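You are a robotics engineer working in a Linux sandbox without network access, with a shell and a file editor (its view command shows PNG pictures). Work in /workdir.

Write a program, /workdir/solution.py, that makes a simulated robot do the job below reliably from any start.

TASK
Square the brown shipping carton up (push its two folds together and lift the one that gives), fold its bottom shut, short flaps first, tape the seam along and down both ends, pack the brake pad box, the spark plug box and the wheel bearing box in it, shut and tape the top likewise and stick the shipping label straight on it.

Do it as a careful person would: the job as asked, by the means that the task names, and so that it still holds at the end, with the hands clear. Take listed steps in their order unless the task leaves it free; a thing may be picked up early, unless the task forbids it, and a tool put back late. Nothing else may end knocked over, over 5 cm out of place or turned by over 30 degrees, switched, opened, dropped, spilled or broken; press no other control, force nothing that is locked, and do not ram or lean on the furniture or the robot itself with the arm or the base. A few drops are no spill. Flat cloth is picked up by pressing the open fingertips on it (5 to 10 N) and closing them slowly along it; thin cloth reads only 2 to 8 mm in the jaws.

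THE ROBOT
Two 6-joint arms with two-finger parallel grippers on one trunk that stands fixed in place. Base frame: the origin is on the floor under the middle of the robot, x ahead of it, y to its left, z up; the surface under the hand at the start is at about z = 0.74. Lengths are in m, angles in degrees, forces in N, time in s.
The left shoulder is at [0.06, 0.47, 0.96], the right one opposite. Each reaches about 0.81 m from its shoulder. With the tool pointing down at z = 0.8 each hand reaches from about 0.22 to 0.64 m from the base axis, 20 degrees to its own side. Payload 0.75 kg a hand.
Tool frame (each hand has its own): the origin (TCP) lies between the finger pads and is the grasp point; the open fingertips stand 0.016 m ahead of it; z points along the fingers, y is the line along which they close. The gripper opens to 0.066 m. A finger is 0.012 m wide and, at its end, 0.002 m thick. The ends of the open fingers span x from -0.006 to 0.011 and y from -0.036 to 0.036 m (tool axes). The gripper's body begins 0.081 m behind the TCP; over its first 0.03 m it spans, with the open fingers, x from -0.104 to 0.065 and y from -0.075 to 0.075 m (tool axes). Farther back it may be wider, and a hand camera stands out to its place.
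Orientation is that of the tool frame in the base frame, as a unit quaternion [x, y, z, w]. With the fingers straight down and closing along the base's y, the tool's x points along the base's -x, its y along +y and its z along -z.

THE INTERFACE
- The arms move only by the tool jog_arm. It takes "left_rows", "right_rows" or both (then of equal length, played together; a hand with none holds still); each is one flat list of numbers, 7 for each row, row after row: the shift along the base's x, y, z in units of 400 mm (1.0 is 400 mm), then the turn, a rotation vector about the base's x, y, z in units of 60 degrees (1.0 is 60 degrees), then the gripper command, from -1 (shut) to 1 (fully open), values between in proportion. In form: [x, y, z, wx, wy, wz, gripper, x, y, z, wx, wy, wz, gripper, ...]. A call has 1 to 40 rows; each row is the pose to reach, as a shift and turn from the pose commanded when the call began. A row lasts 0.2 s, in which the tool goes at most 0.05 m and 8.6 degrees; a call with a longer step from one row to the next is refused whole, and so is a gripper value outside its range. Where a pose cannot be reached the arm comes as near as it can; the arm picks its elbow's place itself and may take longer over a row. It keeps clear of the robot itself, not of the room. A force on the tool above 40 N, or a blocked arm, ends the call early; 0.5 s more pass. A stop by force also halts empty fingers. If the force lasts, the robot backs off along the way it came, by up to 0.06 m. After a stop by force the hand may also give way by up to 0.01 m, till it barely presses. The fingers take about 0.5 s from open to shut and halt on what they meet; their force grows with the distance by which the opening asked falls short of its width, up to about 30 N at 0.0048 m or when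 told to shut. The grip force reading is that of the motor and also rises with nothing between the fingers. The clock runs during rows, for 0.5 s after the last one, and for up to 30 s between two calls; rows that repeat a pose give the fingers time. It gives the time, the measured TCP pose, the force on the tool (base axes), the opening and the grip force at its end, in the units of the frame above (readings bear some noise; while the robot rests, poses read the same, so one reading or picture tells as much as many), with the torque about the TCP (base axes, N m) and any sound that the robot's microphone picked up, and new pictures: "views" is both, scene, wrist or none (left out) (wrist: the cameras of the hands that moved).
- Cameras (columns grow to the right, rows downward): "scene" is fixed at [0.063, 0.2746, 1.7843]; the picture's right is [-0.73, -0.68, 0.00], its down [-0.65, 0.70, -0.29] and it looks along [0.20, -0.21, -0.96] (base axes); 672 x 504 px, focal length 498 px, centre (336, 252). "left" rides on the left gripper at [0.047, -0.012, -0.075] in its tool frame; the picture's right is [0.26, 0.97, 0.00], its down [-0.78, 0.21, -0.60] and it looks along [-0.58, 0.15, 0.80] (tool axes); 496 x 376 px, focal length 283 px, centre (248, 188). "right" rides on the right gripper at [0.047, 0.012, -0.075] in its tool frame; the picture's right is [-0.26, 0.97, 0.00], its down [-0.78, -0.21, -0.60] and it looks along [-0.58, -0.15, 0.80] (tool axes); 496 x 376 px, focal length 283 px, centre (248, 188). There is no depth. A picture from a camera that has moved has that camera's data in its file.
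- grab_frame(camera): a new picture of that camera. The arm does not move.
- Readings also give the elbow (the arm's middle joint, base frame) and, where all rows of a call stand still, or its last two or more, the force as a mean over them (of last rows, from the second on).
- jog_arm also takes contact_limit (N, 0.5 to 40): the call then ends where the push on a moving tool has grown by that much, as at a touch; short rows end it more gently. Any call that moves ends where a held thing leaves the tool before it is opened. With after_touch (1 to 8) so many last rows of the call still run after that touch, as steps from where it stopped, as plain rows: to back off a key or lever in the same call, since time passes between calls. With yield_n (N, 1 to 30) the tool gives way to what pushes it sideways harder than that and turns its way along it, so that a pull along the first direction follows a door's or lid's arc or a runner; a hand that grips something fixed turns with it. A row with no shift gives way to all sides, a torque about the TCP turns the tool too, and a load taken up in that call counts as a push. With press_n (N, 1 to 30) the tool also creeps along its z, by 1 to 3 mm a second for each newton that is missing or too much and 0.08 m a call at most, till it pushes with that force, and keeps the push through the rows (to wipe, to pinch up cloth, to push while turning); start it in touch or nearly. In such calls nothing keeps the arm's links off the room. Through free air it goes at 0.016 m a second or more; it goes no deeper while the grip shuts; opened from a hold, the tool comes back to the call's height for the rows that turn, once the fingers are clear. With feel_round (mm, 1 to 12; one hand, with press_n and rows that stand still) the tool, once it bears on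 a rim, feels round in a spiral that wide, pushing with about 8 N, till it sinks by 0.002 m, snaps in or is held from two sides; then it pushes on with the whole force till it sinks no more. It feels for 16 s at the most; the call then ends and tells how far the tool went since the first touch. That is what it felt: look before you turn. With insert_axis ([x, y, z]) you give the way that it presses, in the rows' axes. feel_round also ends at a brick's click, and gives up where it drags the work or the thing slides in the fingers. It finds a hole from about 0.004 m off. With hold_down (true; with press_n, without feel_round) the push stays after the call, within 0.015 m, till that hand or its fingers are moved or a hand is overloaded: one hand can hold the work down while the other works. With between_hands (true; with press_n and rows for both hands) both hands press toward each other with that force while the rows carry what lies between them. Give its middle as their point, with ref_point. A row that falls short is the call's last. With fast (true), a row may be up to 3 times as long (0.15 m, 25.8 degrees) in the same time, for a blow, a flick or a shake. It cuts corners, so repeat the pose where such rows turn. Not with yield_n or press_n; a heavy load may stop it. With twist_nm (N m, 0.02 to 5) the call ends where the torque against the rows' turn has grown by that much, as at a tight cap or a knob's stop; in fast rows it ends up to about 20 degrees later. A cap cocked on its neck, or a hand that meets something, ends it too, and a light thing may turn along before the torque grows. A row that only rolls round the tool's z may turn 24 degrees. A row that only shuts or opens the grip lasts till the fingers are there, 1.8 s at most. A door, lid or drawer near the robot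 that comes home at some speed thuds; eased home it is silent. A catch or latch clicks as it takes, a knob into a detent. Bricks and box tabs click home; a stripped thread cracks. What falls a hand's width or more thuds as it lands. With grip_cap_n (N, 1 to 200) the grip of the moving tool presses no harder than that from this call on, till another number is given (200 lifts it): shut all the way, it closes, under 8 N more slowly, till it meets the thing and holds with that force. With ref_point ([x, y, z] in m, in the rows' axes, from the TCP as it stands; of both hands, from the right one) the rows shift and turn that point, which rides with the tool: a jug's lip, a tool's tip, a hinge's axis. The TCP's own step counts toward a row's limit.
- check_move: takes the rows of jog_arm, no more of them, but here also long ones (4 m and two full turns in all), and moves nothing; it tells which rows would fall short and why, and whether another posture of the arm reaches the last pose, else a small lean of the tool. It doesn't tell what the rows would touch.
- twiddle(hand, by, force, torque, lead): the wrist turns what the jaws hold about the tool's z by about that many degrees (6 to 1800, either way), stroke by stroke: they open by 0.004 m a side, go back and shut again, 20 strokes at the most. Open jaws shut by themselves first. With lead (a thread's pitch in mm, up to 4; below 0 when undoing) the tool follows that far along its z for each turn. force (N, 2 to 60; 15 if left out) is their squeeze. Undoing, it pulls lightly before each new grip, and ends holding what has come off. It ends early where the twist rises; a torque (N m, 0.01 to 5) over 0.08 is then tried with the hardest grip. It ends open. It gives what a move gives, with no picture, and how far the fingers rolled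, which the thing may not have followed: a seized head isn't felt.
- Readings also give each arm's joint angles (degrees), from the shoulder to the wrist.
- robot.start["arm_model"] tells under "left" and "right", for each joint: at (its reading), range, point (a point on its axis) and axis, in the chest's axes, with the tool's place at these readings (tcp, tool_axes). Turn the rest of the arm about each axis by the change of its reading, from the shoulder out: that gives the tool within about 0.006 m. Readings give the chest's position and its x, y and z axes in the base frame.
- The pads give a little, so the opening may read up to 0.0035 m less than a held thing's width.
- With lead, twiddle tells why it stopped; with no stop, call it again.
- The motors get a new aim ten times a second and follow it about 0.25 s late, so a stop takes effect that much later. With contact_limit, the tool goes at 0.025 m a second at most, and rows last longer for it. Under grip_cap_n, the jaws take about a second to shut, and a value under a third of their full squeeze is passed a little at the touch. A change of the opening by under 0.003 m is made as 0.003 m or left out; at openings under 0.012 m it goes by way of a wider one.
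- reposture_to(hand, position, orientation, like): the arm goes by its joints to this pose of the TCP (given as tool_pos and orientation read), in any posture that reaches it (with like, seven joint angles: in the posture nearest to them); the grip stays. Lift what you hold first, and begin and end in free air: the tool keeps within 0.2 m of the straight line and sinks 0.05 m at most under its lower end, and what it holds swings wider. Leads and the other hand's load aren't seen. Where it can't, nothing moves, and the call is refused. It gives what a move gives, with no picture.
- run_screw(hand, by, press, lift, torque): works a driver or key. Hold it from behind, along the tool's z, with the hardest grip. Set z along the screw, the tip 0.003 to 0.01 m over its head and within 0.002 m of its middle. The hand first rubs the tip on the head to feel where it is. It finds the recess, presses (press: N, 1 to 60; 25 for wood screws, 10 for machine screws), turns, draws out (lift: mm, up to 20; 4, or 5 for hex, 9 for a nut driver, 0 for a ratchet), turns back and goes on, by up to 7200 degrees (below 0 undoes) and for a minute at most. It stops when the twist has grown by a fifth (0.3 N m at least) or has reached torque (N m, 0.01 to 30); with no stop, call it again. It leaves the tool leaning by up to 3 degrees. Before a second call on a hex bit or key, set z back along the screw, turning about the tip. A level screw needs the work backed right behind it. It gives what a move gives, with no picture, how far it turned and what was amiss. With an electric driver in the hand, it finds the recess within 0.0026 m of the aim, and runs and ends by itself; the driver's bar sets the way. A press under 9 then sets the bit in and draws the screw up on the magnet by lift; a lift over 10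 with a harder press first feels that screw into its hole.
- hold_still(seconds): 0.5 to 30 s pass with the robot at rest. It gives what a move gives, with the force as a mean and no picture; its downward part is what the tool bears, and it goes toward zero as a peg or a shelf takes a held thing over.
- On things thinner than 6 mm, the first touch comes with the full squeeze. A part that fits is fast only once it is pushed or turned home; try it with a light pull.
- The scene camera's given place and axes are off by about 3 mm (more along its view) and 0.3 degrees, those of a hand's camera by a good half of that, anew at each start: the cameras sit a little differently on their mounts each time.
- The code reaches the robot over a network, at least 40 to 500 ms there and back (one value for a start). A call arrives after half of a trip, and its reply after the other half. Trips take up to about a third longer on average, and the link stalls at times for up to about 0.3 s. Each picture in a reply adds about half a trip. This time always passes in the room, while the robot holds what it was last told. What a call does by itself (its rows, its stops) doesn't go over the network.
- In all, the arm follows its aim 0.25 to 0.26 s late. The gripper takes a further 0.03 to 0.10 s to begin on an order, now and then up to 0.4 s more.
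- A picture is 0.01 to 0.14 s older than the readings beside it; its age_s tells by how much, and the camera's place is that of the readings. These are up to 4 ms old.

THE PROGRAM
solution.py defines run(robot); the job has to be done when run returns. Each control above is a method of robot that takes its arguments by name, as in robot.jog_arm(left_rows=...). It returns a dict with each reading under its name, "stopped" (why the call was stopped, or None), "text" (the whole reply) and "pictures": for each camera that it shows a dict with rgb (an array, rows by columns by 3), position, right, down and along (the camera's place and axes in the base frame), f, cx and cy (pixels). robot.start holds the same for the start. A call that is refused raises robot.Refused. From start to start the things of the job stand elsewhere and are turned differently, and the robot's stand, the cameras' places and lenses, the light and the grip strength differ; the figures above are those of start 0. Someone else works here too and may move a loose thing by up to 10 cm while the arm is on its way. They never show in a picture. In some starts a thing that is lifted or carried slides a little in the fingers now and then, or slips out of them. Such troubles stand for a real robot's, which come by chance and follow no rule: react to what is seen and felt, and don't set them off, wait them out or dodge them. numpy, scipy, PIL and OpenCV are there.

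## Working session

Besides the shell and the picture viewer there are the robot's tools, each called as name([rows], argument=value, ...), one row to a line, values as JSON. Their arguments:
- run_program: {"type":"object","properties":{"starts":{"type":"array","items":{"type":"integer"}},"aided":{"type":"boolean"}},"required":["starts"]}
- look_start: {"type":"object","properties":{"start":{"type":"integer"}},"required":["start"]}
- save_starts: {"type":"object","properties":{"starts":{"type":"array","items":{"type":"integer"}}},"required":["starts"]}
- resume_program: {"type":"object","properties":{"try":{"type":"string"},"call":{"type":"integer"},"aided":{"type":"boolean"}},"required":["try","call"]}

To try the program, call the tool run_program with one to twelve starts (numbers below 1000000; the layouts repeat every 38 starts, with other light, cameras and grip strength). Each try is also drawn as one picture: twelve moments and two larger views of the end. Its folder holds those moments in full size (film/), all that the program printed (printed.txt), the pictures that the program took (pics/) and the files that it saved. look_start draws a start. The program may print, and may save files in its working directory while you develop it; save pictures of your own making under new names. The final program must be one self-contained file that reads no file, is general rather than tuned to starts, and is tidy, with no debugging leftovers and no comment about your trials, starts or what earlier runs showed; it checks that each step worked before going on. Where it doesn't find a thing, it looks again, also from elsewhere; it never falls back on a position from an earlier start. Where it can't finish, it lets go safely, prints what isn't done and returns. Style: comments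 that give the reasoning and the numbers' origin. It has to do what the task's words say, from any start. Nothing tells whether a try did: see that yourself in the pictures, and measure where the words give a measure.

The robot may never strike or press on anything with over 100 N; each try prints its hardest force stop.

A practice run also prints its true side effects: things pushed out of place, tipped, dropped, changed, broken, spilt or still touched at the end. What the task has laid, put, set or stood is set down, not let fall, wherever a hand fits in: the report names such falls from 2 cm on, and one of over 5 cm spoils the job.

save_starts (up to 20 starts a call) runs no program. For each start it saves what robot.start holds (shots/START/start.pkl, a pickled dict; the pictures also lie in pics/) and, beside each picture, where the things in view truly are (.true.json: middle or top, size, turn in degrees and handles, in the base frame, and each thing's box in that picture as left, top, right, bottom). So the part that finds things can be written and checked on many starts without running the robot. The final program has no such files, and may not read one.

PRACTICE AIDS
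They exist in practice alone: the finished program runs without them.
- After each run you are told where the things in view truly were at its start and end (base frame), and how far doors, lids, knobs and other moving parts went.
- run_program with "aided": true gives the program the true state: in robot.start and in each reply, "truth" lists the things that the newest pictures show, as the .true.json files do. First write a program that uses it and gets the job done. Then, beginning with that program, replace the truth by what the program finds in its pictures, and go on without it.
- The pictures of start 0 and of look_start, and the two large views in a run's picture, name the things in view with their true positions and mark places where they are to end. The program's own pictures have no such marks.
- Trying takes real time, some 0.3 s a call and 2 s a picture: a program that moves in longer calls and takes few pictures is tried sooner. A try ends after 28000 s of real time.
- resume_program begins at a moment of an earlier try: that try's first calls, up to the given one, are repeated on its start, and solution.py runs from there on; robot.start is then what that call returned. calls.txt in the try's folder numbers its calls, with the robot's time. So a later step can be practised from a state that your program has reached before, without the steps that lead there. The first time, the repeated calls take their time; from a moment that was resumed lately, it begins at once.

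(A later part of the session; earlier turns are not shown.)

```bash
cd /workdir; cat src/p1_arms.py
```

```text
import functools
import math
import re

import cv2
import numpy as np
from scipy import ndimage, optimize
from scipy.spatial.transform import Rotation

X, Y, Z = np.eye(3)
TABLE = 0.74
OPEN = 0.066


class Trouble(Exception):
    """A step did not go as it should."""


class Halted(Trouble):
    """The robot ended a move early."""


# ------------------------------------------------------------------ geometry

def unit(v):
    return np.asarray(v, float) / np.linalg.norm(v)


def rot(axis, degrees):
    return Rotation.from_rotvec(unit(axis) * math.radians(degrees)).as_matrix()


def sin(degrees):
    return math.sin(math.radians(degrees))


def cos(degrees):
    return math.cos(math.radians(degrees))


def heading(degrees):
    return np.array([cos(degrees), sin(degrees), 0.0])


def azimuth(v):
    return math.degrees(math.atan2(v[1], v[0]))


def wrap(degrees, period=360.0):
    return (degrees + period / 2) % period - period / 2


def turn_between(a, b):
    """Rotation vector, in degrees, that takes orientation a to b."""
    return np.degrees(Rotation.from_matrix(b @ a.T).as_rotvec())


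def turned(axes, by):
    return Rotation.from_rotvec(np.radians(by)).as_matrix() @ axes


DOWN = np.diag([-1.0, 1.0, -1.0])
TIP = np.array([0.0, 0.0, 0.0155])      # the ends of the shut fingers, in the tool frame


def tilt(toward, lean, roll=0.0):
    """Fingers leaning off straight down so that they point toward an azimuth.
    Roll 0: jaws side by side, camera underneath; +-90: one jaw over the other."""
    return rot(Z, toward) @ rot(Y, -lean) @ DOWN @ rot(Z, roll)


def at(point, axes, offset=TIP):
    """The tool pose that puts a point of the tool at a place."""
    return np.asarray(point, float) - axes @ offset, axes


def jaw(axes, toward, back=0.0, opening=OPEN):
    """The tool-frame place of the end of that open finger which lies toward a direction;
    with back, of a point that far up its outer face, which slopes by 24 degrees."""
    return np.array([0, (opening / 2 + 0.445 * back) * np.sign(axes[:, 1] @ toward), TIP[2] - back])


# ------------------------------------------------------------------ the arms

# Link lengths and joint ranges as robot.start["arm_model"] gives them.
UPPER, FORE, HAND, ELBOW_OFFSET = 0.3059, 0.300, 0.1998, 11.31
REACH = UPPER + FORE - 0.013        # of the wrist, short of a straight elbow
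JOINT_RANGE = np.array([[-175, 175], [-104, 70], [2, 178], [-175, 175], [-105, 126], [-175, 175]])
# How far each joint stays behind its command by friction (degrees) and how far it gives
# (degrees per N m). These and the weights in Arm.sag are fitted to the joints' readings.
FRICTION = np.array([0.27, 0.50, 0.42, 0.11, 0.11, 0.28])
SOFTNESS = np.array([0.82, 0.30, 0.30, 0.75, 0.30, 2.0])


def joint_room(q):
    return np.minimum(q - JOINT_RANGE[:, 0], JOINT_RANGE[:, 1] - q).min()


class Arm:
    """One arm's readings, and a model of it that tells which command brings the tool to a pose
    with a given push. The joints are so soft (up to 6 mm for each newton) that a push is best
    made by adding the joints' give to the command."""

    def __init__(self, name, reading):
        self.name = name
        self.side = 1 if name == 'left' else -1
        self.shoulder = np.array([0.06, 0.47 * self.side, 0.96])
        self.read(reading)
        self.grip = self.width
        self.slack = np.zeros(6)
        self.push = np.zeros(3)         # the force that the tool is to exert,
        self.contact = TIP              # at this point of the tool
        self.load, self.load_at = 0.0, np.zeros(3)
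        self.holding = None
        self.learn()

    def read(self, reading):
        self.pos = np.array(reading[self.name + '_tool_pos'], float)
        self.axes = Rotation.from_quat(reading[self.name + '_orientation']).as_matrix()
        self.force = np.array(reading[self.name + '_wrist_force'], float)
        self.width = reading[self.name + '_width']
        q = np.delete(reading[self.name + '_joint angles'], 2).astype(float)
        q[[0, 3, 5]] *= -self.side      # the left arm counts its rolling joints the other way
        self.joints = self.inverse(self.pos, self.axes, q)

    def point(self):
        return self.pos + self.axes @ self.contact

    def lag(self):
        """How far the contact point stays behind its aim."""
        return self.aim[0] + self.aim[1] @ self.contact - self.point()

    def forward(self, q):
        waist = rot(Z, q[0])
        fore = waist @ rot(Y, q[1] + q[2])
        axes = fore @ rot(Z, q[3]) @ rot(Y, q[4]) @ rot(Z, q[5])
        elbow = self.shoulder + UPPER * (waist @ rot(Y, q[1] + ELBOW_OFFSET))[:, 2]
        return elbow + FORE * fore[:, 2] + HAND * axes[:, 2], axes

    def inverse(self, pos, axes, near=None):
        w = pos - HAND * axes[:, 2] - self.shoulder
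        d = min(np.linalg.norm(w), UPPER + FORE - 1e-6)
        waist = azimuth(w)
        pitch = math.degrees(math.atan2(math.hypot(w[0], w[1]), w[2]))
        upper = pitch - math.degrees(math.acos((UPPER ** 2 + d * d - FORE ** 2) / (2 * UPPER * d)))
        fore = pitch + math.degrees(math.acos((FORE ** 2 + d * d - UPPER ** 2) / (2 * FORE * d)))
        m = (rot(Z, waist) @ rot(Y, fore)).T @ axes
        wrist = np.degrees([math.atan2(m[1, 2], m[0, 2]), math.acos(np.clip(m[2, 2], -1, 1)),
                            math.atan2(m[2, 1], -m[2, 0])])
        if near is not None:            # the wrist reaches each orientation in two ways
            both = [near[3:] + wrap(c - near[3:]) for c in (wrist, wrist * [1, -1, 1] + [180, 0, 180])]
            wrist = min(both, key=lambda c: np.abs(c - near[3:]).sum())
        return np.r_[waist, upper - ELBOW_OFFSET, fore - upper + ELBOW_OFFSET, wrist]

    def within_reach(self, pos, axes, *rest, about=np.zeros(3)):
        """The same pose, with the hand leaning about one of its points till the wrist can get there."""
        for _ in range(100):
            wrist = pos - HAND * axes[:, 2] - self.shoulder
            if np.linalg.norm(wrist) <= REACH:
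                break
            pos, axes = at(pos + axes @ about, rot(np.cross(axes[:, 2], wrist), 0.5) @ axes, about)
        return (pos, axes, *rest)

    def posture(self, poses):
        """The joint angles for the first of these poses from which the arm can follow them all,
        and the room in degrees that is left to the joints' ends on the way."""
        q = self.inverse(*poses[0][:2])
        choices = []
        for first in (q, np.r_[q[:3], wrap(q[3:] * [1, -1, 1] + [180, 0, 180])]):
            now, room = first, np.inf
            for pose in poses:
                now = self.inverse(*pose[:2], now)
                room = min(room, joint_room(now))
            choices.append((first, room))
        return min(choices, key=lambda c: abs(c[0][3]) + 50 * max(0, 8 - c[1]))

    def sag(self, q):
        """Degrees to add to each joint to make up for the arm's weight."""
        upper, fore, roll, bend = q[1] + ELBOW_OFFSET, q[1] + q[2], q[3], q[4]
        elbow, wrist = UPPER * sin(upper), FORE * sin(fore)
        hand = HAND * (sin(fore) * cos(bend) + cos(fore) * cos(roll) * sin(bend))
        return np.array([0, -2.9 * elbow - 1.8 * wrist - 1.3 * hand, -1.8 * wrist - 1.0 * hand,
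                         2.5 * HAND * sin(fore) * sin(roll) * sin(bend),
                         -1.6 * HAND * (cos(fore) * sin(bend) + sin(fore) * cos(roll) * cos(bend)), 0])

    def levers(self, q, offset):
        """Metres that a point of the tool moves for a radian of each joint."""
        places = np.array([pos + axes @ offset for pos, axes in map(self.forward, q + 0.01 * np.eye(7, 6, -1))])
        return (places[1:] - places[0]) / math.radians(0.01)

    def give(self):
        """Metres that the contact point gives for each newton, as a matrix."""
        levers = self.levers(self.joints, self.contact)
        return levers.T @ np.diag(np.radians(SOFTNESS)) @ levers

    def lead(self, q, slack, push):
        """The command under which the joints come to rest at q."""
        q = q + self.sag(q) + slack
        if push.any():
            q = q + SOFTNESS * (self.levers(q, self.contact) @ push)
        if self.load:
            q = q + SOFTNESS * self.levers(q, self.load_at)[:, 2] * self.load
        return self.forward(q)

    def follow(self, pos, axes, before):
        """The joint angles for the next pose of a path. With the wrist nearly straight, its two rolling
        joints would whirl against each other, and the robot gives up. One can stand in for the other
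        there, so they are kept slow and off their ends at the cost of a slight turn of the hand."""
        q = self.inverse(pos, axes, before)
        pace, limit = 8 + abs(q[4]), 172 - 30 / (1 + abs(q[4]))
        roll = np.clip(q[3], before[3] - pace, before[3] + pace)
        last = q[5] + (q[3] - roll) * cos(q[4])
        roll = np.clip(roll + (last - np.clip(last, -limit, limit)) * cos(q[4]), -limit, limit)
        eased = np.r_[q[:3], roll, q[4] * cos(q[3] - roll), np.clip(q[5] + (q[3] - roll) * cos(q[4]), -limit, limit)]
        eased = np.clip(eased, *(JOINT_RANGE + [2, -2]).T)
        if not np.allclose(eased, q): CLIPS.append((self.name, np.round(q), np.round(eased)))  # DEBUG
        return q if np.allclose(eased, q) else self.shift_to(pos, eased)

    def steps(self, path):
        """Commands for a dense path of (pos, axes, opening, push)."""
        before, slack, out = self.inverse(*self.aim, self.joints), self.slack, []
        for pos, axes, grip, push in path:
            q = self.follow(pos, axes, before)
            slack = np.clip(slack + 15 * (q - before), -FRICTION, FRICTION)
            before = q
            out.append((*self.lead(q, slack, push), grip, push, slack, self.forward(q)))
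        return out

    def shift_to(self, pos, q):
        """Bring the tool to a place by the shoulder and elbow alone, keeping off their ends and
        keeping the wrist from over the shoulder, where the arm would whirl round."""
        now = q.copy()
        for _ in range(6):
            pos = pos + max(0, 0.09 - UPPER * sin(now[1] + ELBOW_OFFSET) - FORE * sin(now[1] + now[2])) * heading(now[0])
            levers = self.levers(now, np.zeros(3))[:3]
            now[:3] += np.degrees(np.linalg.solve(levers @ levers.T + 0.002 * np.eye(3), levers @ (pos - self.forward(now)[0])))
            now = np.clip(now, np.minimum(q, JOINT_RANGE[:, 0] + 20), np.maximum(q, JOINT_RANGE[:, 1] - 20))
        return now

    def way_to(self, pos, q):
        """Poses that take the tool to a place in a straight line while the wrist's joints turn
        evenly to those of q. Unlike an even turn of the tool, this can pass a straight wrist."""
        start = self.inverse(*self.aim, self.joints)
        count = math.ceil(max(np.abs(q - start).sum() / 9, np.linalg.norm(pos - self.aim[0]) / 0.04, 1))
        return [self.forward(self.shift_to(self.aim[0] + f * (pos - self.aim[0]), start + f * (q - start)))
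                for f in np.arange(1, count + 1) / count]

    def learn(self):
        """In free air, whatever is left between aim and reading is an error in the estimate of
        the robot's command, from which all rows count."""
        self.command = self.lead(self.joints, self.slack, self.push)
        self.aim = (self.pos, self.axes)

    def rebase(self):
        """After a stop the robot takes the measured pose as its command."""
        self.command = self.aim = (self.pos, self.axes)
        self.push = np.zeros(3)
        self.slack = np.clip(-self.sag(self.joints), -FRICTION, FRICTION)


class Rig:
    """Moves both arms along waypoints (pos, axes, opening, push); None keeps a value."""

    def __init__(self, robot):
        self.robot = robot
        self.left, self.right = self.arms = Arm('left', robot.start), Arm('right', robot.start)
        self.heard = []
        self.time = robot.start['time_s']  # DEBUG

    def note(self, reading):
        for arm in self.arms:
            arm.read(reading)
        self.heard += re.findall(r'\w+', ' '.join(re.findall(r'heard: (.*)', reading['text'])))
        self.time = reading['time_s']  # DEBUG
        remark(reading)  # DEBUG

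    def move(self, paths, speed=0.15, turn=35.0, touching=False, wait=0, **options):
        if not paths:
            return
        paths = {a: [w] if isinstance(w, tuple) else list(w) for a, w in paths.items()}
        dense = {a: [] for a in paths}
        now = {a: (*a.aim, a.grip, a.push) for a in paths}
        for i in range(max(map(len, paths.values()))):
            goal = {a: tuple(old if new is None else np.asarray(new, float)
                             for old, new in zip(now[a], (*w[min(i, len(w) - 1)], None, None, None)))
                    for a, w in paths.items()}
            turns = {a: turn_between(now[a][1], goal[a][1]) for a in paths}
            seconds = max(max(np.linalg.norm(goal[a][0] - now[a][0]) / speed, np.linalg.norm(turns[a]) / turn,
                              np.linalg.norm(goal[a][3] - now[a][3]) / 15) for a in paths)
            count = max(1, math.ceil(seconds / 0.2 - 1e-6))
            for a in paths:
                for f in np.arange(1, count + 1) / count:
                    pos, grip, push = (now[a][k] + f * (goal[a][k] - now[a][k]) for k in (0, 2, 3))
                    dense[a].append(a.within_reach(pos, turned(now[a][1], f * turns[a]), grip, push))
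            now = goal
        self.play({a: a.steps(dense[a] + dense[a][-1:] * wait) for a in paths}, options)
        if not touching:
            for a in paths:
                a.learn()

    def play(self, wanted, options, patience=4):
        clips()  # DEBUG
        steps, last = {a: [] for a in wanted}, {a: a.command for a in wanted}
        for row in zip(*wanted.values()):       # a row may be 0.05 m and 8.6 degrees long
            row = dict(zip(wanted, row))
            turns = {a: turn_between(last[a][1], row[a][1]) for a in row}
            count = max(math.ceil(max(np.linalg.norm(row[a][0] - last[a][0]) / 0.049,
                                      np.linalg.norm(turns[a]) / 8.5, 0.1)) for a in row)
            for a in row:
                steps[a] += [(last[a][0] + f * (row[a][0] - last[a][0]), turned(last[a][1], f * turns[a]), *row[a][2:])
                             for f in np.arange(1, count + 1) / count]
            last = row
        total, first = len(next(iter(steps.values()))), 0
        while first < total:
            end = first + 1                     # a call takes 40 rows, and turns of under 180 degrees
            while end < min(total, first + 40) and all(
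                    np.linalg.norm(turn_between(a.command[1], steps[a][end][1])) < 170 for a in steps):
                end += 1
            rows = {a.name + '_rows': [float(x) for pos, axes, grip, *_ in steps[a][first:end]
                                       for x in (*(pos - a.command[0]) / 0.4, *turn_between(a.command[1], axes) / 60,
                                                 np.clip(2 * grip / OPEN - 1, -1, 1))] for a in steps}
            reading = self.robot.jog_arm(**rows, **options)
            self.note(reading)
            short = re.search(r'(left|right) hand out of reach.*?row (\d+).*', reading['text'])
            if short:
                end = first + int(short.group(2))
            for a in steps:
                pos, axes, a.grip, a.push, a.slack, a.aim = steps[a][end - 1]
                a.command = (pos, axes)
            if reading['stopped']:
                for a in steps:
                    a.rebase()
                why = str(reading['stopped'])
                if 'left the tool' not in why or any(a.holding and a.name + ' hand' in why for a in steps):
                    raise Halted(why)
                row = first + int(re.search(r'row (\d+)', why).group(1)) - 1        # nothing was meant to be held
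                return self.play({a: steps[a][min(row, total - 1):] for a in steps}, options, patience)
            if short:                           # that ended the call; the rows after it may well be reached
                getattr(self, short.group(1)).learn()
                if not patience:
                    raise Halted(short.group())
                return self.play({a: steps[a][end:] for a in steps}, options, patience - 1)
            first = end

    def travel(self, goals, above=0.0):
        """Go through free air to the first of each arm's poses, in a posture that suits them all.
        The hand may roll right round on the way; it has done so when it is that far above the pose."""
        goals = {a: [a.within_reach(*pose) for pose in ([g] if isinstance(g, tuple) else g)] for a, g in goals.items()}
        postures = {a: a.posture(g)[0] for a, g in goals.items()}

        def go(height):
            self.move({a: [(*pose, *g[0][2:3]) for pose in a.way_to(g[0][0] + height * Z, postures[a])] for a, g in goals.items()},
                      speed=0.25, turn=42)

        go(above)
        for a, q in postures.items():
            if abs(q[4]) > 15 and abs(a.joints[3] - q[3]) > 90:     # the wrist went round the other way
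                print('REPOSTURE', a.name, np.round(a.joints), np.round(q))  # DEBUG
                self.note(self.robot.reposture_to(
                    hand=a.name, position=a.command[0].tolist(), orientation=Rotation.from_matrix(a.command[1]).as_quat().tolist(),
                    like=np.insert(q * [-a.side, 1, 1, -a.side, 1, -a.side], 2, 0).tolist()))
                a.learn()
        if above:
            go(0)

    def hoist(self, arm, height):
        """Raise a hand by the shoulder and elbow alone."""
        self.move({arm: arm.way_to(arm.aim[0] + height * Z, arm.joints)}, speed=0.2)

    def place(self, paths, within=0.0012, **options):
        """Move through free air, and correct until the readings are on the last waypoint."""
        self.move(paths, **options)
        goals = {a: (w if isinstance(w, tuple) else w[-1])[:2] for a, w in paths.items()}
        for limit in (0.03, 0.015, 0.012, 0.01):
            miss = {a: np.linalg.norm(g[0] - a.pos) for a, g in goals.items()}
            if max(miss.values()) > limit:
                raise Halted('a hand does not get to its place')
            if max(miss.values()) > within and limit > 0.01:
                self.move({a: g for a, g in goals.items() if miss[a] > within})

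    def grip(self, arm, opening, newtons=200):
        self.move({arm: (None, None, opening)}, touching=True, wait=6 if newtons < 200 else 4, grip_cap_n=newtons)

    def wait(self, seconds):
        self.note(self.robot.hold_still(seconds=seconds))

    def look(self, camera='scene'):
        reading = self.robot.grab_frame(camera=camera)
        self.last = reading  # DEBUG
        return reading['pictures'][camera]
```

```bash
cd /workdir; cat src/p2_things.py src/p3_eyes.py
```

```text
# ------------------------------------------------------------------ the things

# The carton, measured in pictures: half the distances between its hinges, the height of its
# walls, the depth of its flaps and the thickness of its board.
HALF_LONG, HALF_WIDE, WALL, FLAP, BOARD = 0.120, 0.085, 0.101, 0.086, 0.004
# Heights of the long flaps' hinges while it stands on its open top flaps, and on its shut bottom.
BOTTOM_UP, UPRIGHT = TABLE + FLAP + WALL + 0.0005, TABLE + WALL + 0.002
FLOOR = TABLE + 2 * BOARD
BOXES = {'brake pad box': (0.082, 0.052, 0.030), 'spark plug box': (0.088, 0.044, 0.024),
         'wheel bearing box': (0.054, 0.054, 0.024)}
FLAT_SPAN, FLAT_DEPTH = HALF_LONG + HALF_WIDE, WALL / 2 + FLAP     # half its size while it lies flat
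LABEL, FEEDER, FEEDER_BEHIND = (0.114, 0.076), (0.118, 0.120, 0.075), 0.026
# The tape gun lies on its side plate. Its frame: x from the handle to the head, z up.
GUN_MIDDLE = TABLE + 0.029
GUN_GRIP, GUN_ROLLER, GUN_WEIGHT = np.array([-0.042, -0.017, -0.002]), np.array([0.1415, -0.0485, 0]), 3.3
GUN_HUB, HUB_RADIUS, ROLL_RADIUS, ROLLER_RADIUS, TAPE_WIDTH = np.array([0.037, 0.008]), 0.037, 0.055, 0.012, 0.048


class Spot:
    """Where a thing stands: its middle and the azimuth of its length. Called with distances
    along it and across it and a height, it gives that point."""

    def __init__(self, centre, yaw):
        self.centre, self.yaw = np.array([centre[0], centre[1], 0.0]), yaw
        self.u, self.v, self.axes = heading(yaw), heading(yaw + 90), rot(Z, yaw)

    def __call__(self, along, across, height):
        return self.centre + along * self.u + across * self.v + height * Z

    def __repr__(self):  # DEBUG
        return f'({self.centre[0]:.4f},{self.centre[1]:.4f},{self.yaw:.1f})'  # DEBUG

    def moved(self, along, across=0.0, turn=0.0):
        return Spot(self(along, across, 0), self.yaw + turn)

    def toward(self, other, share):
        return Spot(self.centre + share * (other.centre - self.centre), self.yaw + share * (other.yaw - self.yaw))

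    def facing(self, yaw, period=180):
        """The same place, named by that one of its equal turns which is nearest to yaw."""
        return Spot(self.centre, yaw + wrap(self.yaw - yaw, period))


def on_flap(carton, out, hinge, angle, radius, gap=BOARD):
    """A point just outside the flap on the side toward out, and the flap's normal there.
    The angle counts inward from upright. The short flaps hinge one board lower."""
    short = abs(out @ carton.u) > 0.5
    normal = sin(angle) * Z + cos(angle) * out
    point = carton(0, 0, hinge - BOARD * short) + (HALF_LONG if short else HALF_WIDE) * out
    return point + radius * (cos(angle) * Z - sin(angle) * out) + gap * normal, normal


def corners(x, y, z):
    return np.array(np.meshgrid(x, y, z)).reshape(3, -1).T


def hand_shape(opening):
    """Points on the hand, in the tool frame: the tapering fingers, their rail, the motor and
    the two lumps beside it."""
    fingers = [corners([-0.006 - 0.25 * b, 0.002, 0.009 + 0.25 * b], np.outer([-1, 1], [opening / 2, opening / 2 + 0.003 + 0.42 * b]),
                       [TIP[2] - b]) for b in np.linspace(0, 0.07, 6)]
    return np.vstack(fingers + [corners([-0.025, 0, 0.025], np.linspace(-0.075, 0.075, 7), [-0.081, -0.106]),
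                                corners([-0.104, -0.082, -0.06], [-0.021, 0.021], [-0.105, -0.135]),
                                corners([0.037, 0.062], [-0.025, 0, 0.025], [-0.065, -0.088]),
                                corners([-0.032, 0.032], [-0.032, 0.032], [-0.14, -0.18, -0.225])])


class Block:
    """A box-shaped obstacle."""

    def __init__(self, spot, length, width, top, foot=TABLE):
        self.middle = spot(0, 0, (top + foot) / 2)
        self.axes = np.c_[spot.u, spot.v, Z]
        self.half = np.array([length, width, top - foot]) / 2

    def distance(self, points):
        """From the nearest of these points; below zero inside."""
        beyond = np.abs((points - self.middle) @ self.axes) - self.half
        return (np.linalg.norm(np.maximum(beyond, 0), axis=-1) + np.minimum(beyond.max(axis=-1), 0)).min()


# The robot's own platform ends at x = 0.16 and z = 0.83, and the robot keeps its hands 21 mm off it.
PLATFORM = Block(Spot((-0.119, 0), 0), 0.6, 1.6, 0.845)


def blocks(name, spot):
    """The room that a thing takes up."""
    if name in BOXES:
        return [Block(spot, *BOXES[name][:2], TABLE + BOXES[name][2])]
    if name == 'label':
        return [Block(spot, *LABEL, TABLE + FEEDER[2], TABLE + FEEDER[2] - 0.002),
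                Block(spot.moved(FEEDER_BEHIND), *FEEDER[:2], TABLE + FEEDER[2])]
    top = 2 * GUN_MIDDLE - TABLE
    return [Block(spot.moved(-0.089, -0.017), 0.128, 0.024, GUN_MIDDLE + 0.013), Block(spot.moved(0.12, -0.03), 0.07, 0.066, top)] + [
        Block(spot.moved(*GUN_HUB, turn), 0.104, 0.058, top) for turn in (0, 60, 120)]


def clearance(points, obstacles):
    return min(block.distance(points) for block in obstacles)


def hand_points(pos, axes, opening=OPEN, *_):
    return pos + hand_shape(opening) @ axes.T


# ------------------------------------------------------------------ seeing

# Colours as the logarithms of red over green, blue over green and green, less those of the green
# table. That takes out the light and each camera's cast. Read off pictures of the things.
TONES = {'table': [(0, 0, 0), (0, 0, -0.8)], 'card': [(0.43, -0.08, -0.15), (0.42, -0.06, -0.8)], 'tape': [(0.63, -0.36, -0.3)],
         'red': [(1.15, 0.14, -0.8), (0.7, 0.2, -0.2)], 'yellow': [(0.36, -0.95, 0.3), (0.28, -0.5, 0.2)],
         'blue': [(-0.3, 0.8, -0.5), (0.0, 0.55, -0.1)], 'white': [(0.21, 0.24, 0.5)], 'dark': [(0.2, 0.28, -0.8)]}
TAPE_COLOURS = ['tape', 'yellow', 'red']       # from near by, its gloss and its shadows differ that much
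BOX_COLOURS = {'brake pad box': 'red', 'spark plug box': 'yellow', 'wheel bearing box': 'blue'}


class View:
    """A picture, sorted by colour, with its camera. Where it shows too little of the table,
    some points on the card have to be given."""

    def __init__(self, picture, card=None):
        self.eye = np.array(picture['position'], float)
        self.axes = np.array([picture[k] for k in ('right', 'down', 'along')], float)
        self.focal, self.middle = picture['f'], np.array([picture['cx'], picture['cy']]) - 0.5
        logs = np.log(cv2.GaussianBlur(np.asarray(picture['rgb'], np.float32), (0, 0), 0.7) + 4)
        tone = np.dstack([logs[..., 0] - logs[..., 1], logs[..., 2] - logs[..., 1], logs[..., 1]])
        if card is None:
            sample = tone[::4, ::4].reshape(-1, 3)
            sample = sample[sample[:, 2] > 3.6]
            green = sample[:, 0] + 0.5 * sample[:, 1] + 0.5 * np.abs(sample[:, 1] - sample[:, 0] + 0.16)
            table = np.median(sample[green < np.percentile(green, 12)], axis=0)
            for _ in range(2):
                table = np.median(sample[np.linalg.norm(sample[:, :2] - table[:2], axis=1) < 0.12], axis=0)
        else:
            table = np.median([self.sample(tone[..., k], card) for k in range(3)], axis=1) - TONES['card'][0]
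        self.tone = tone - table
        self.rgb = np.asarray(picture['rgb'])  # DEBUG
        self.unlike = {name: np.min([np.linalg.norm((self.tone - t) * [1, 1, 0.25], axis=2) for t in tones], axis=0)
                       for name, tones in TONES.items()}

    def mask(self, *names):
        """For each pixel, from 0 to 1, how far it has one of these colours rather than another."""
        own = np.min([self.unlike[n] for n in names], axis=0)
        other = np.min([d for n, d in self.unlike.items() if n not in names], axis=0)
        return np.clip(0.5 + (other - own) / 0.3, 0, 1).astype(np.float32)

    def pixels(self, points):
        seen = (points - self.eye) @ self.axes.T
        return self.middle + self.focal * seen[..., :2] / np.maximum(seen[..., 2:], 0.01)

    def sample(self, mask, points):
        return lookup(mask, self.pixels(points))

    def plan(self, mask, spot, along, across, height):
        """The mask as seen from straight above, on a grid of distances from a spot."""
        return self.sample(mask, spot(0, 0, height) + np.multiply.outer(along, spot.u)[:, None] + np.multiply.outer(across, spot.v))

    def search(self, parts, turns):
        """The spot at which a thing matches best, and how well, from 0 to 1. Each part is a mask,
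        the height at which it lies, and a function that tells whether a place is on it or in the
        margin round it (1 and -1)."""
        step, origin = 0.005, Spot((0, 0), 0)
        xs, ys = np.arange(0.1, 0.85, step), np.arange(-0.7, 0.7, step)
        plans = [self.plan(mask, origin, xs, ys, height) for mask, height, _ in parts]
        x, y = np.mgrid[-56:57, -56:57] * step
        best = -np.inf, None
        for yaw in turns:
            score = 0
            for plan, (_, _, shape) in zip(plans, parts):
                kernel = shape(x * cos(yaw) + y * sin(yaw), y * cos(yaw) - x * sin(yaw))
                kernel = (kernel > 0) / np.sum(kernel > 0) - (kernel < 0) / max(np.sum(kernel < 0), 1)
                score = score + cv2.filter2D(plan, -1, kernel, borderType=cv2.BORDER_CONSTANT) / len(parts)
            i, j = np.unravel_index(score.argmax(), score.shape)
            best = max(best, (score[i, j], Spot((xs[i], ys[j]), yaw)), key=lambda b: b[0])
        return best[::-1]

    def cover(self, bodies):
        """The pixels that convex bodies cover. Each body is given by its corners."""
        cover = np.zeros(self.tone.shape[:2], np.float32)
        for body in bodies:
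            cv2.fillConvexPoly(cover, cv2.convexHull(np.int32(np.clip(self.pixels(body), -2000, 2000) * 16)), 1, shift=4)
        return cover

    def overlay(self, mask, bodies, guess, spread):
        """Shift the figures of bodies(*figures) till these cover as much of the mask, and as little
        else, as they can. This finds a large thing from far off. Gives the figures and their merit."""
        gain, count = mask - 0.5, len(guess)
        found = optimize.minimize(lambda change: -np.vdot(self.cover(bodies(*(guess + change * spread))), gain), np.zeros(count),
                                  method='Nelder-Mead', options={'initial_simplex': np.eye(count + 1, count, -1), 'xatol': 0.05, 'fatol': 20})
        return guess + found.x * spread, -found.fun

    def outline(self, bodies):
        """Points on the outline of convex bodies: the two corners that a point lies between,
        how far along, and the outward normal in the picture."""
        rows, first = [], 0
        for body in bodies:
            seen = self.pixels(body)
            hull = cv2.convexHull(seen.astype(np.float32), returnPoints=False)[:, 0]
            for a, b in zip(hull, np.roll(hull, 1)):
                run = seen[b] - seen[a]
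                count = min(int(np.linalg.norm(run) / 2.5), 40)
                for share in (np.arange(count) + 0.5) / max(count, 1):
                    normal = unit([run[1], -run[0]])
                    normal *= np.sign(normal @ (seen[a] - seen.mean(axis=0)))
                    rows.append((first + a, first + b, share, *normal, *(seen[a] + share * run + 2 * normal)))
            first += len(body)
        rows = np.array(rows).reshape(-1, 7)
        rows = rows[lookup(1 - self.cover(bodies), rows[:, 5:]) > 0.5]
        return rows[:, 0].astype(int), rows[:, 1].astype(int), rows[:, 2:3], rows[:, 3:5]

    def fit(self, mask, bodies, guess, spread, reach):
        """Shift the figures of bodies(*figures) till the outline lies on the mask's edges. Spread is
        how far each figure may be off; reach, in m, how far edges are sought at first. Gives the
        figures and the share of the outline that was found where it should be."""
        figures, change = np.array(guess, float), np.zeros(len(guess))
        scale = self.focal / np.linalg.norm(np.vstack(bodies(*figures)).mean(axis=0) - self.eye)
        for window in np.geomspace(max(reach * scale, 3), 2.5, 6):
            a, b, share, normals = self.outline(bodies(*figures))
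            if len(a) < 10:
                return figures, 0.0

            def places(figures):
                points = np.vstack(bodies(*figures))
                return self.pixels(points[a] + share * (points[b] - points[a]))

            offsets, now = np.arange(-window - 2, window + 2.1, 0.25), places(figures)
            profile = lookup(mask, now[:, None] + offsets[:, None] * normals[:, None])
            step = ndimage.correlate1d(profile, np.r_[np.linspace(0, 1, 8), 0, np.linspace(-1, 0, 8)] / 4, axis=1)[:, 8:-8]
            found = offsets[8:-8][(step - 0.25 * np.abs(offsets[8:-8]) / window).argmax(axis=1)]
            good = step.max(axis=1) > 0.4
            edges = now + found[:, None] * normals

            def misses(change):
                return np.r_[((places(guess + change * spread) - edges) * normals).sum(axis=1)[good], change]

            change = optimize.least_squares(misses, change, loss='cauchy', f_scale=window / 3, max_nfev=8).x
            figures = guess + change * spread
        return figures, np.sum(np.abs(misses(change)[:-len(change)]) < 1.5) / len(a)

    def best_lines(self, images, lines, reach, play=0):
        """The lines along which these images are greatest, up to reach pixels beside those between
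        pairs of points. They shift together, give or take play. Gives for each its pair of points,
        a pixel on it, its normal, and the image's mean there."""
        seen, offsets = self.pixels(np.array(lines)), np.arange(-reach, reach + 1.0)[:, None]
        sideways = offsets * unit((seen[:, 1] - seen[:, 0]).sum(axis=0)[::-1] * [1, -1])
        scores = [np.mean([lookup(image, (start + sideways)[:, None] * (1 - f) + (end + sideways) * f) for f in np.linspace(0, 1, 50)], axis=0)
                  for image, (start, end) in zip(images, seen)]
        together = sum(ndimage.maximum_filter(score, 2 * play + 1) for score in scores)
        near = ndimage.maximum_filter(together == together.max(), 2 * play + 1)
        found = []
        for ends, (start, end), score in zip(lines, seen, scores):
            i, j = np.unravel_index(np.where(near, score, -1).argmax(), score.shape)
            found.append((ends, start + sideways[i], unit((end + sideways[j] - start - sideways[i])[::-1] * [1, -1]), score[i, j]))
        return found

    def settle_on(self, carton, top, ahead, taped):
        """Correct the pose of a camera that looks along the shut flaps (ahead: 1, back: -1), from the end
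        of the carton and the dark line of the seam, or the tape's edges. Tells whether these were seen."""
        def falling(image, ends, outward):
            away = unit(np.diff(self.pixels(ends[0] + np.outer([0, 0.01], outward)), axis=0)[0])
            return -np.tensordot(away[::-1], np.gradient(cv2.GaussianBlur(image, (0, 0), 1.5)), 1)

        light = self.tone[..., 2].astype(np.float32)
        bare, card = (self.mask(*colours) * np.clip(2.5 * (light + 1.3), 0, 1) for colours in (['card'], ['card', *TAPE_COLOURS]))
        rim = np.array([carton(ahead * (HALF_LONG + 0.002), across, top) for across in (-0.055, 0.055)])
        lines = self.best_lines([falling(card if ahead > 0 else bare, rim, Z)], [rim], 40)
        if taped:
            orange, inside = np.clip(self.tone[..., 0] - self.tone[..., 1], 0.4, 1), cv2.erode(cv2.blur(card, (5, 5)), np.ones((9, 9)))
            edges = [np.array([carton(along, side * TAPE_WIDTH / 2, top) for along in ((-0.03, 0.07) if ahead > 0 else (-0.05, -0.105))])
                     for side in (-1, 1)]
            lines += self.best_lines([falling(orange, edge, side * carton.v) * inside for edge, side in zip(edges, (-1, 1))], edges, 80, 12)
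        else:
            seam = np.array([carton(along, 0, top) for along in (-0.05, 0.05)])
            groove = np.minimum(cv2.morphologyEx(light, cv2.MORPH_BLACKHAT, np.ones((13, 13))), 0.6) * cv2.blur(card, (21, 21))
            lines += self.best_lines([cv2.GaussianBlur(groove, (0, 0), 1)], [seam], 80)
        eye, axes, spread = self.eye, self.axes, np.array([0.008, 0.008, 0.003, 4, 4, 4])

        def misses(figures):
            self.eye, self.axes = eye + figures[:3], turned(axes.T, figures[3:]).T
            return np.hstack([(self.pixels(ends) - pixel) @ normal / 1.5 for ends, pixel, normal, _ in lines] + [figures / spread])

        figures = optimize.least_squares(misses, np.zeros(6), x_scale=spread).x
        print('seam', np.round(figures[:3] * 1000), np.round(figures[3:], 1), np.round([l[3] for l in lines], 2), round(np.linalg.norm(misses(figures)), 1))  # DEBUG
        keep(self, [np.vstack([l[0], l[0] + 1e-4]) for l in lines])  # DEBUG
        seen = np.linalg.norm(misses(figures)) < 5 and all(line[3] > least for line, least in zip(lines, (0.025, 0.012, 0.012) if taped else (0.025, 0.12)))
        if not seen:
            self.eye, self.axes = eye, axes
        return seen

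    def fit_pose(self, colours, bodies, point, spread, frame=np.eye(3), shifts=None):
        """How far these bodies have to shift, and to turn about a point, to match the picture.
        The spread, the other shifts to begin from and the turn are in the axes of the frame."""
        def moved(*figures):
            return [point + frame @ figures[:3] + (body - point) @ turned(np.eye(3), frame @ figures[3:]).T for body in bodies]

        mask, best = self.mask(*colours), (None, -1)
        for first in [np.zeros(3)] + (shifts or [0.022 * heading(a) for a in range(0, 360, 60)]):
            best = max(best, self.fit(mask, moved, np.r_[first, 0, 0, 0], spread, 0.02), key=lambda fit: fit[1])
            if best[1] > 0.78:
                break
        figures, share = best
        print('close', np.round(figures[:3] * 1000), np.round(figures[3:], 1), round(share, 2))  # DEBUG
        keep(self, moved(*figures))  # DEBUG
        return frame @ figures[:3], figures[3:], share * (np.linalg.norm(figures[:3]) < 0.05)


def lookup(image, pixels):
    return ndimage.map_coordinates(image, np.moveaxis(pixels[..., ::-1], -1, 0), order=1)


def oblong(length, width, margin, along=0.0, across=0.0):
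    def shape(x, y):
        beyond = np.maximum(np.abs(x - along) - length / 2, np.abs(y - across) - width / 2)
        return 2 * (beyond < 0) - 1 * (beyond < margin)
    return shape


def ring(inner, outer):
    def shape(x, y):
        radius = np.hypot(x - GUN_HUB[0], y - GUN_HUB[1])
        return 1 * ((radius >= inner) & (radius < outer))
    return shape


def cuboid(spot, length, width, foot, top):
    return spot.centre + corners([-length / 2, length / 2], [-width / 2, width / 2], [foot, top]) @ rot(Z, spot.yaw).T


def lying_bodies(x, y, yaw, corner):
    """The carton on its side. The spot is the middle of the wall that lies on the table."""
    spot, rise = Spot((x, y), yaw), 2 * HALF_WIDE * (cos(corner) * X + sin(corner) * Z)
    base = corners([-HALF_LONG, HALF_LONG], [-FLAT_DEPTH, FLAT_DEPTH], [TABLE + BOARD])
    base[:, 0] += np.sign(base[:, 0]) * max(BOARD * sin(corner), 0.001)
    return [spot.centre + np.vstack([base - BOARD * sin(corner) * Z, base + rise + BOARD * sin(corner) * Z]) @ rot(Z, yaw).T]


def carton_bodies(spot, corner, hinge, short, long):
    """The four walls down to the table, and the upper flaps at their angles from upright."""
    side, end = spot.u, heading(spot.yaw + corner)
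    bodies = []
    for out, half, run, length, angle, top in ((side, HALF_LONG, end, HALF_WIDE, short, hinge - BOARD),
                                               (end, HALF_WIDE, side, HALF_LONG, long, hinge)):
        for sign in (-1, 1):
            crease = spot(0, 0, top) + sign * (half + BOARD) * out + np.outer([-1, 1], (length + 0.002) * run)
            bodies += [np.vstack([crease, crease + (TABLE - top) * Z]),
                       np.vstack([crease, crease + FLAP * (cos(angle) * Z - sin(angle) * sign * out)])]
    return bodies + [np.vstack(bodies[::2])] * (hinge == UPRIGHT)       # with its bottom shut, the table doesn't show inside


def gun_bodies(x, y, yaw, rise=0.0):
    """The red parts of the gun: its handle and the hub of its roll."""
    spot = Spot((x, y), yaw)
    hub = np.array([spot(GUN_HUB[0] + HUB_RADIUS * cos(a), GUN_HUB[1] + HUB_RADIUS * sin(a), 0.796) for a in range(0, 360, 20)])
    return [cuboid(spot.moved(-0.089, -0.017), 0.128, 0.022, GUN_MIDDLE - 0.014, GUN_MIDDLE + 0.014) + rise * Z, hub + rise * Z]


def tape_bodies():
    """The roll, the tape that runs from it, and the roller, in the gun's frame from the roller."""
    def drum(centre, radius):
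        return np.array([np.r_[centre[:2], z] + radius * heading(a) for a in range(0, 360, 15) for z in (-TAPE_WIDTH / 2, TAPE_WIDTH / 2)])

    roller = drum(GUN_ROLLER, ROLLER_RADIUS)
    return [body - GUN_ROLLER for body in (drum(GUN_HUB, ROLL_RADIUS), np.vstack([roller, drum(GUN_HUB + 0.05 * heading(45)[:2], 0.005)]))]


def find_lying(view):
    """The carton on its side, the angle between its walls, and how much of its outline fits.
    Leaning right over, it would look as it does when flat, so the angle is bounded."""
    card, fits = view.mask('card'), []
    for corner in (10, 50, 90):
        rise, run = 2 * HALF_WIDE * sin(corner), 2 * HALF_WIDE * cos(corner)
        shape = oblong(2 * HALF_LONG + run, 2 * FLAT_DEPTH, 0.025, run / 2)
        spot, _ = view.search([(card, TABLE + BOARD + rise / 2, shape)], range(-132, -47, 12))
        fits.append(view.overlay(card, lambda x, y, yaw, corner: lying_bodies(x, y, yaw, np.clip(corner, 2, 125)),
                                 (*spot.centre[:2], spot.yaw, corner), (0.03, 0.03, 8, 15)))
    x, y, yaw, corner = max(fits, key=lambda fit: fit[1])[0]
    corner = np.clip(corner, 2, 125)
    (x, y, yaw, corner), share = view.fit(card, lying_bodies, (x, y, yaw, corner), (0.01, 0.01, 4, 1 + corner / 15), 0.012)
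    keep(view, lying_bodies(x, y, yaw, corner))  # DEBUG
    return Spot((x, y), yaw), max(corner, 2), share


def find_standing(view, near, hinge, flaps):
    """The standing carton, the angle between its walls, and how much of its outline fits."""
    card, best = view.mask('card', 'tape'), (None, None, -1)

    def bodies(x, y, yaw, corner, long):
        return carton_bodies(Spot((x, y), yaw), corner, hinge, flaps[0], long)

    for along, across, turn in [(0, 0, 0), (0, 0, -20), (0, 0, 20), (0.05, 0, 0), (-0.05, 0, 0), (0, 0.05, 0), (0, -0.05, 0), (0, 0, -45), (0, 0, 45), (0, 0, 90)]:
        start = near.moved(along, across, turn)
        (x, y, yaw, corner, _), share = view.fit(card, bodies, (*start.centre[:2], start.yaw, 90, flaps[1]), (0.04, 0.04, 15, 12, 3), 0.04)
        best = max(best, (Spot((x, y), yaw), corner, share), key=lambda b: b[2])
        if best[2] > 0.8:
            break
    return best


def find_on_end(view, near):
    """The carton standing on an end wall, with its open top facing away from the robot."""
    def bodies(x, y, yaw, shear, flaps):
        spot = Spot((x, y), yaw)
        body = cuboid(spot.moved(flaps / 2), WALL + FLAP + BOARD + flaps, 2 * (HALF_WIDE + BOARD), TABLE, TABLE + 2 * (HALF_LONG + BOARD))
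        return [body + shear * np.outer(body[:, 2] - TABLE - HALF_LONG, spot.v)]

    starts = [near.moved(along, 0, 12) for along in (0.03, -0.02, 0.08)]
    figures, share = max((view.fit(view.mask('card', 'tape'), bodies, (*start.centre[:2], start.yaw, 0, 0), (0.04, 0.04, 15, 0.05, 0.004), 0.04)
                          for start in starts), key=lambda fit: fit[1])
    keep(view, bodies(*figures)); print('on end', np.round(figures, 3), share)  # DEBUG
    return Spot(figures[:2], figures[2]), share


def taped(view, start, end, across):
    """The share of a narrow band between two points that shows the colour of tape."""
    band = np.linspace(start, end, 50)[:, None] + np.outer(np.linspace(-0.008, 0.008, 5), across)
    print('strip', np.mean(view.sample(view.mask('tape'), band) > 0.5))  # DEBUG
    return np.mean(view.sample(view.mask('tape'), band) > 0.5)


def find_roller(view, carton, place):
    """The roller of the raked gun, seen from the front, and how well it matches: a patch of tape,
    the bare black rubber over it, and the tape that comes from the roll over that."""
    across, up = np.meshgrid(np.arange(-70, 71), np.arange(-50, 61), indexing='ij')       # in mm
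    points = place + 0.008 * carton.u + 0.001 * (across[..., None] * carton.v + up[..., None] * Z)
    front, best = view.sample(view.mask('card', *TAPE_COLOURS), points), (-1, place)
    a, b = np.mgrid[-40:41, -40:41]
    for slope in range(-15, 16, 3):
        x, y = np.abs(a * cos(slope) + b * sin(slope)), b * cos(slope) - a * sin(slope)
        on = [(x < 24) & (np.abs(y) < 6.5), (x < 12) & (np.abs(y - 23) < 4)]
        off = [(x < 22) & (np.abs(y - 12) < 4.5), (np.abs(x - 28) < 4) & (np.abs(y - 3) < 3)]
        score = cv2.filter2D(front, -1, (sum(m / m.sum() for m in on) - sum(m / m.sum() for m in off)) / 2, borderType=cv2.BORDER_CONSTANT)
        i, j = np.unravel_index(score.argmax(), score.shape)
        best = max(best, (score[i, j], points[i, j] - 0.008 * carton.u), key=lambda b: b[0])
    return best[::-1]


def find_gun(view):
    red = view.mask('red')
    spot, match = view.search([(red, GUN_MIDDLE + 0.01, oblong(0.128, 0.026, 0.015, -0.089, -0.017)), (red, 0.796, ring(0, 0.035)),
                               (view.mask('tape'), 0.796, ring(0.041, 0.055))], range(-180, 180, 8))
    (x, y, yaw), share = view.fit(red, gun_bodies, (*spot.centre[:2], spot.yaw), (0.02, 0.02, 10), 0.012)
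    return Spot((x, y), yaw), share * (match > 0.4)


def find_box(view, name):
    length, width, height = BOXES[name]
    own, printed = view.mask(BOX_COLOURS[name]), view.mask(BOX_COLOURS[name], 'white')
    spot, match = view.search([(own, TABLE + height, oblong(length, width, 0)), (printed, TABLE + height, oblong(length, width, 0.015)),
                               (view.mask('table'), TABLE + height, lambda x, y: 1 * (oblong(length, width, 0.02)(x, y) < 0))],
                              range(-90, 90, 10))
    (x, y, yaw), share = view.fit(printed, lambda x, y, yaw: [cuboid(Spot((x, y), yaw), length, width, TABLE, TABLE + height)],
                                  (*spot.centre[:2], spot.yaw), (0.02, 0.02, 15), 0.012)
    return Spot((x, y), yaw), share * (match > 0.4)


def find_label(view):
    """Its yaw points from the end that stands out over the feeder to the other."""
    top, white = TABLE + FEEDER[2], view.mask('white')
    spot, match = view.search([(white, top, oblong(*LABEL, 0.02)), (view.mask('dark', 'white'), top, oblong(*FEEDER[:2], 0.03, FEEDER_BEHIND))],
                              range(-180, 180, 8))
    (x, y, yaw), share = view.fit(white, lambda x, y, yaw: [cuboid(Spot((x, y), yaw), *LABEL, top, top)],
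                                  (*spot.centre[:2], spot.yaw), (0.02, 0.02, 10), 0.012)
    return Spot((x, y), yaw), share * (match > 0.4)


def find_stuck_label(view, near, top):
    (x, y, yaw), share = view.fit(view.mask('white'), lambda x, y, yaw: [cuboid(Spot((x, y), yaw), *LABEL, top, top)],
                                  (*near.centre[:2], near.yaw), (0.03, 0.03, 15), 0.03)
    return Spot((x, y), yaw), share


def find_thing(view, name):
    return find_gun(view) if name == 'gun' else find_label(view) if name == 'label' else find_box(view, name)


def find_table_edge(view):
    """The table's front edge runs along y."""
    xs = np.arange(0.1, 0.45, 0.002)
    green = view.plan(view.mask('table'), Spot((0, 0), 0), xs, np.arange(-0.55, 0.55, 0.005), TABLE).mean(axis=1)
    return xs[3 + (green[6:] - green[:-6]).argmax()]
```

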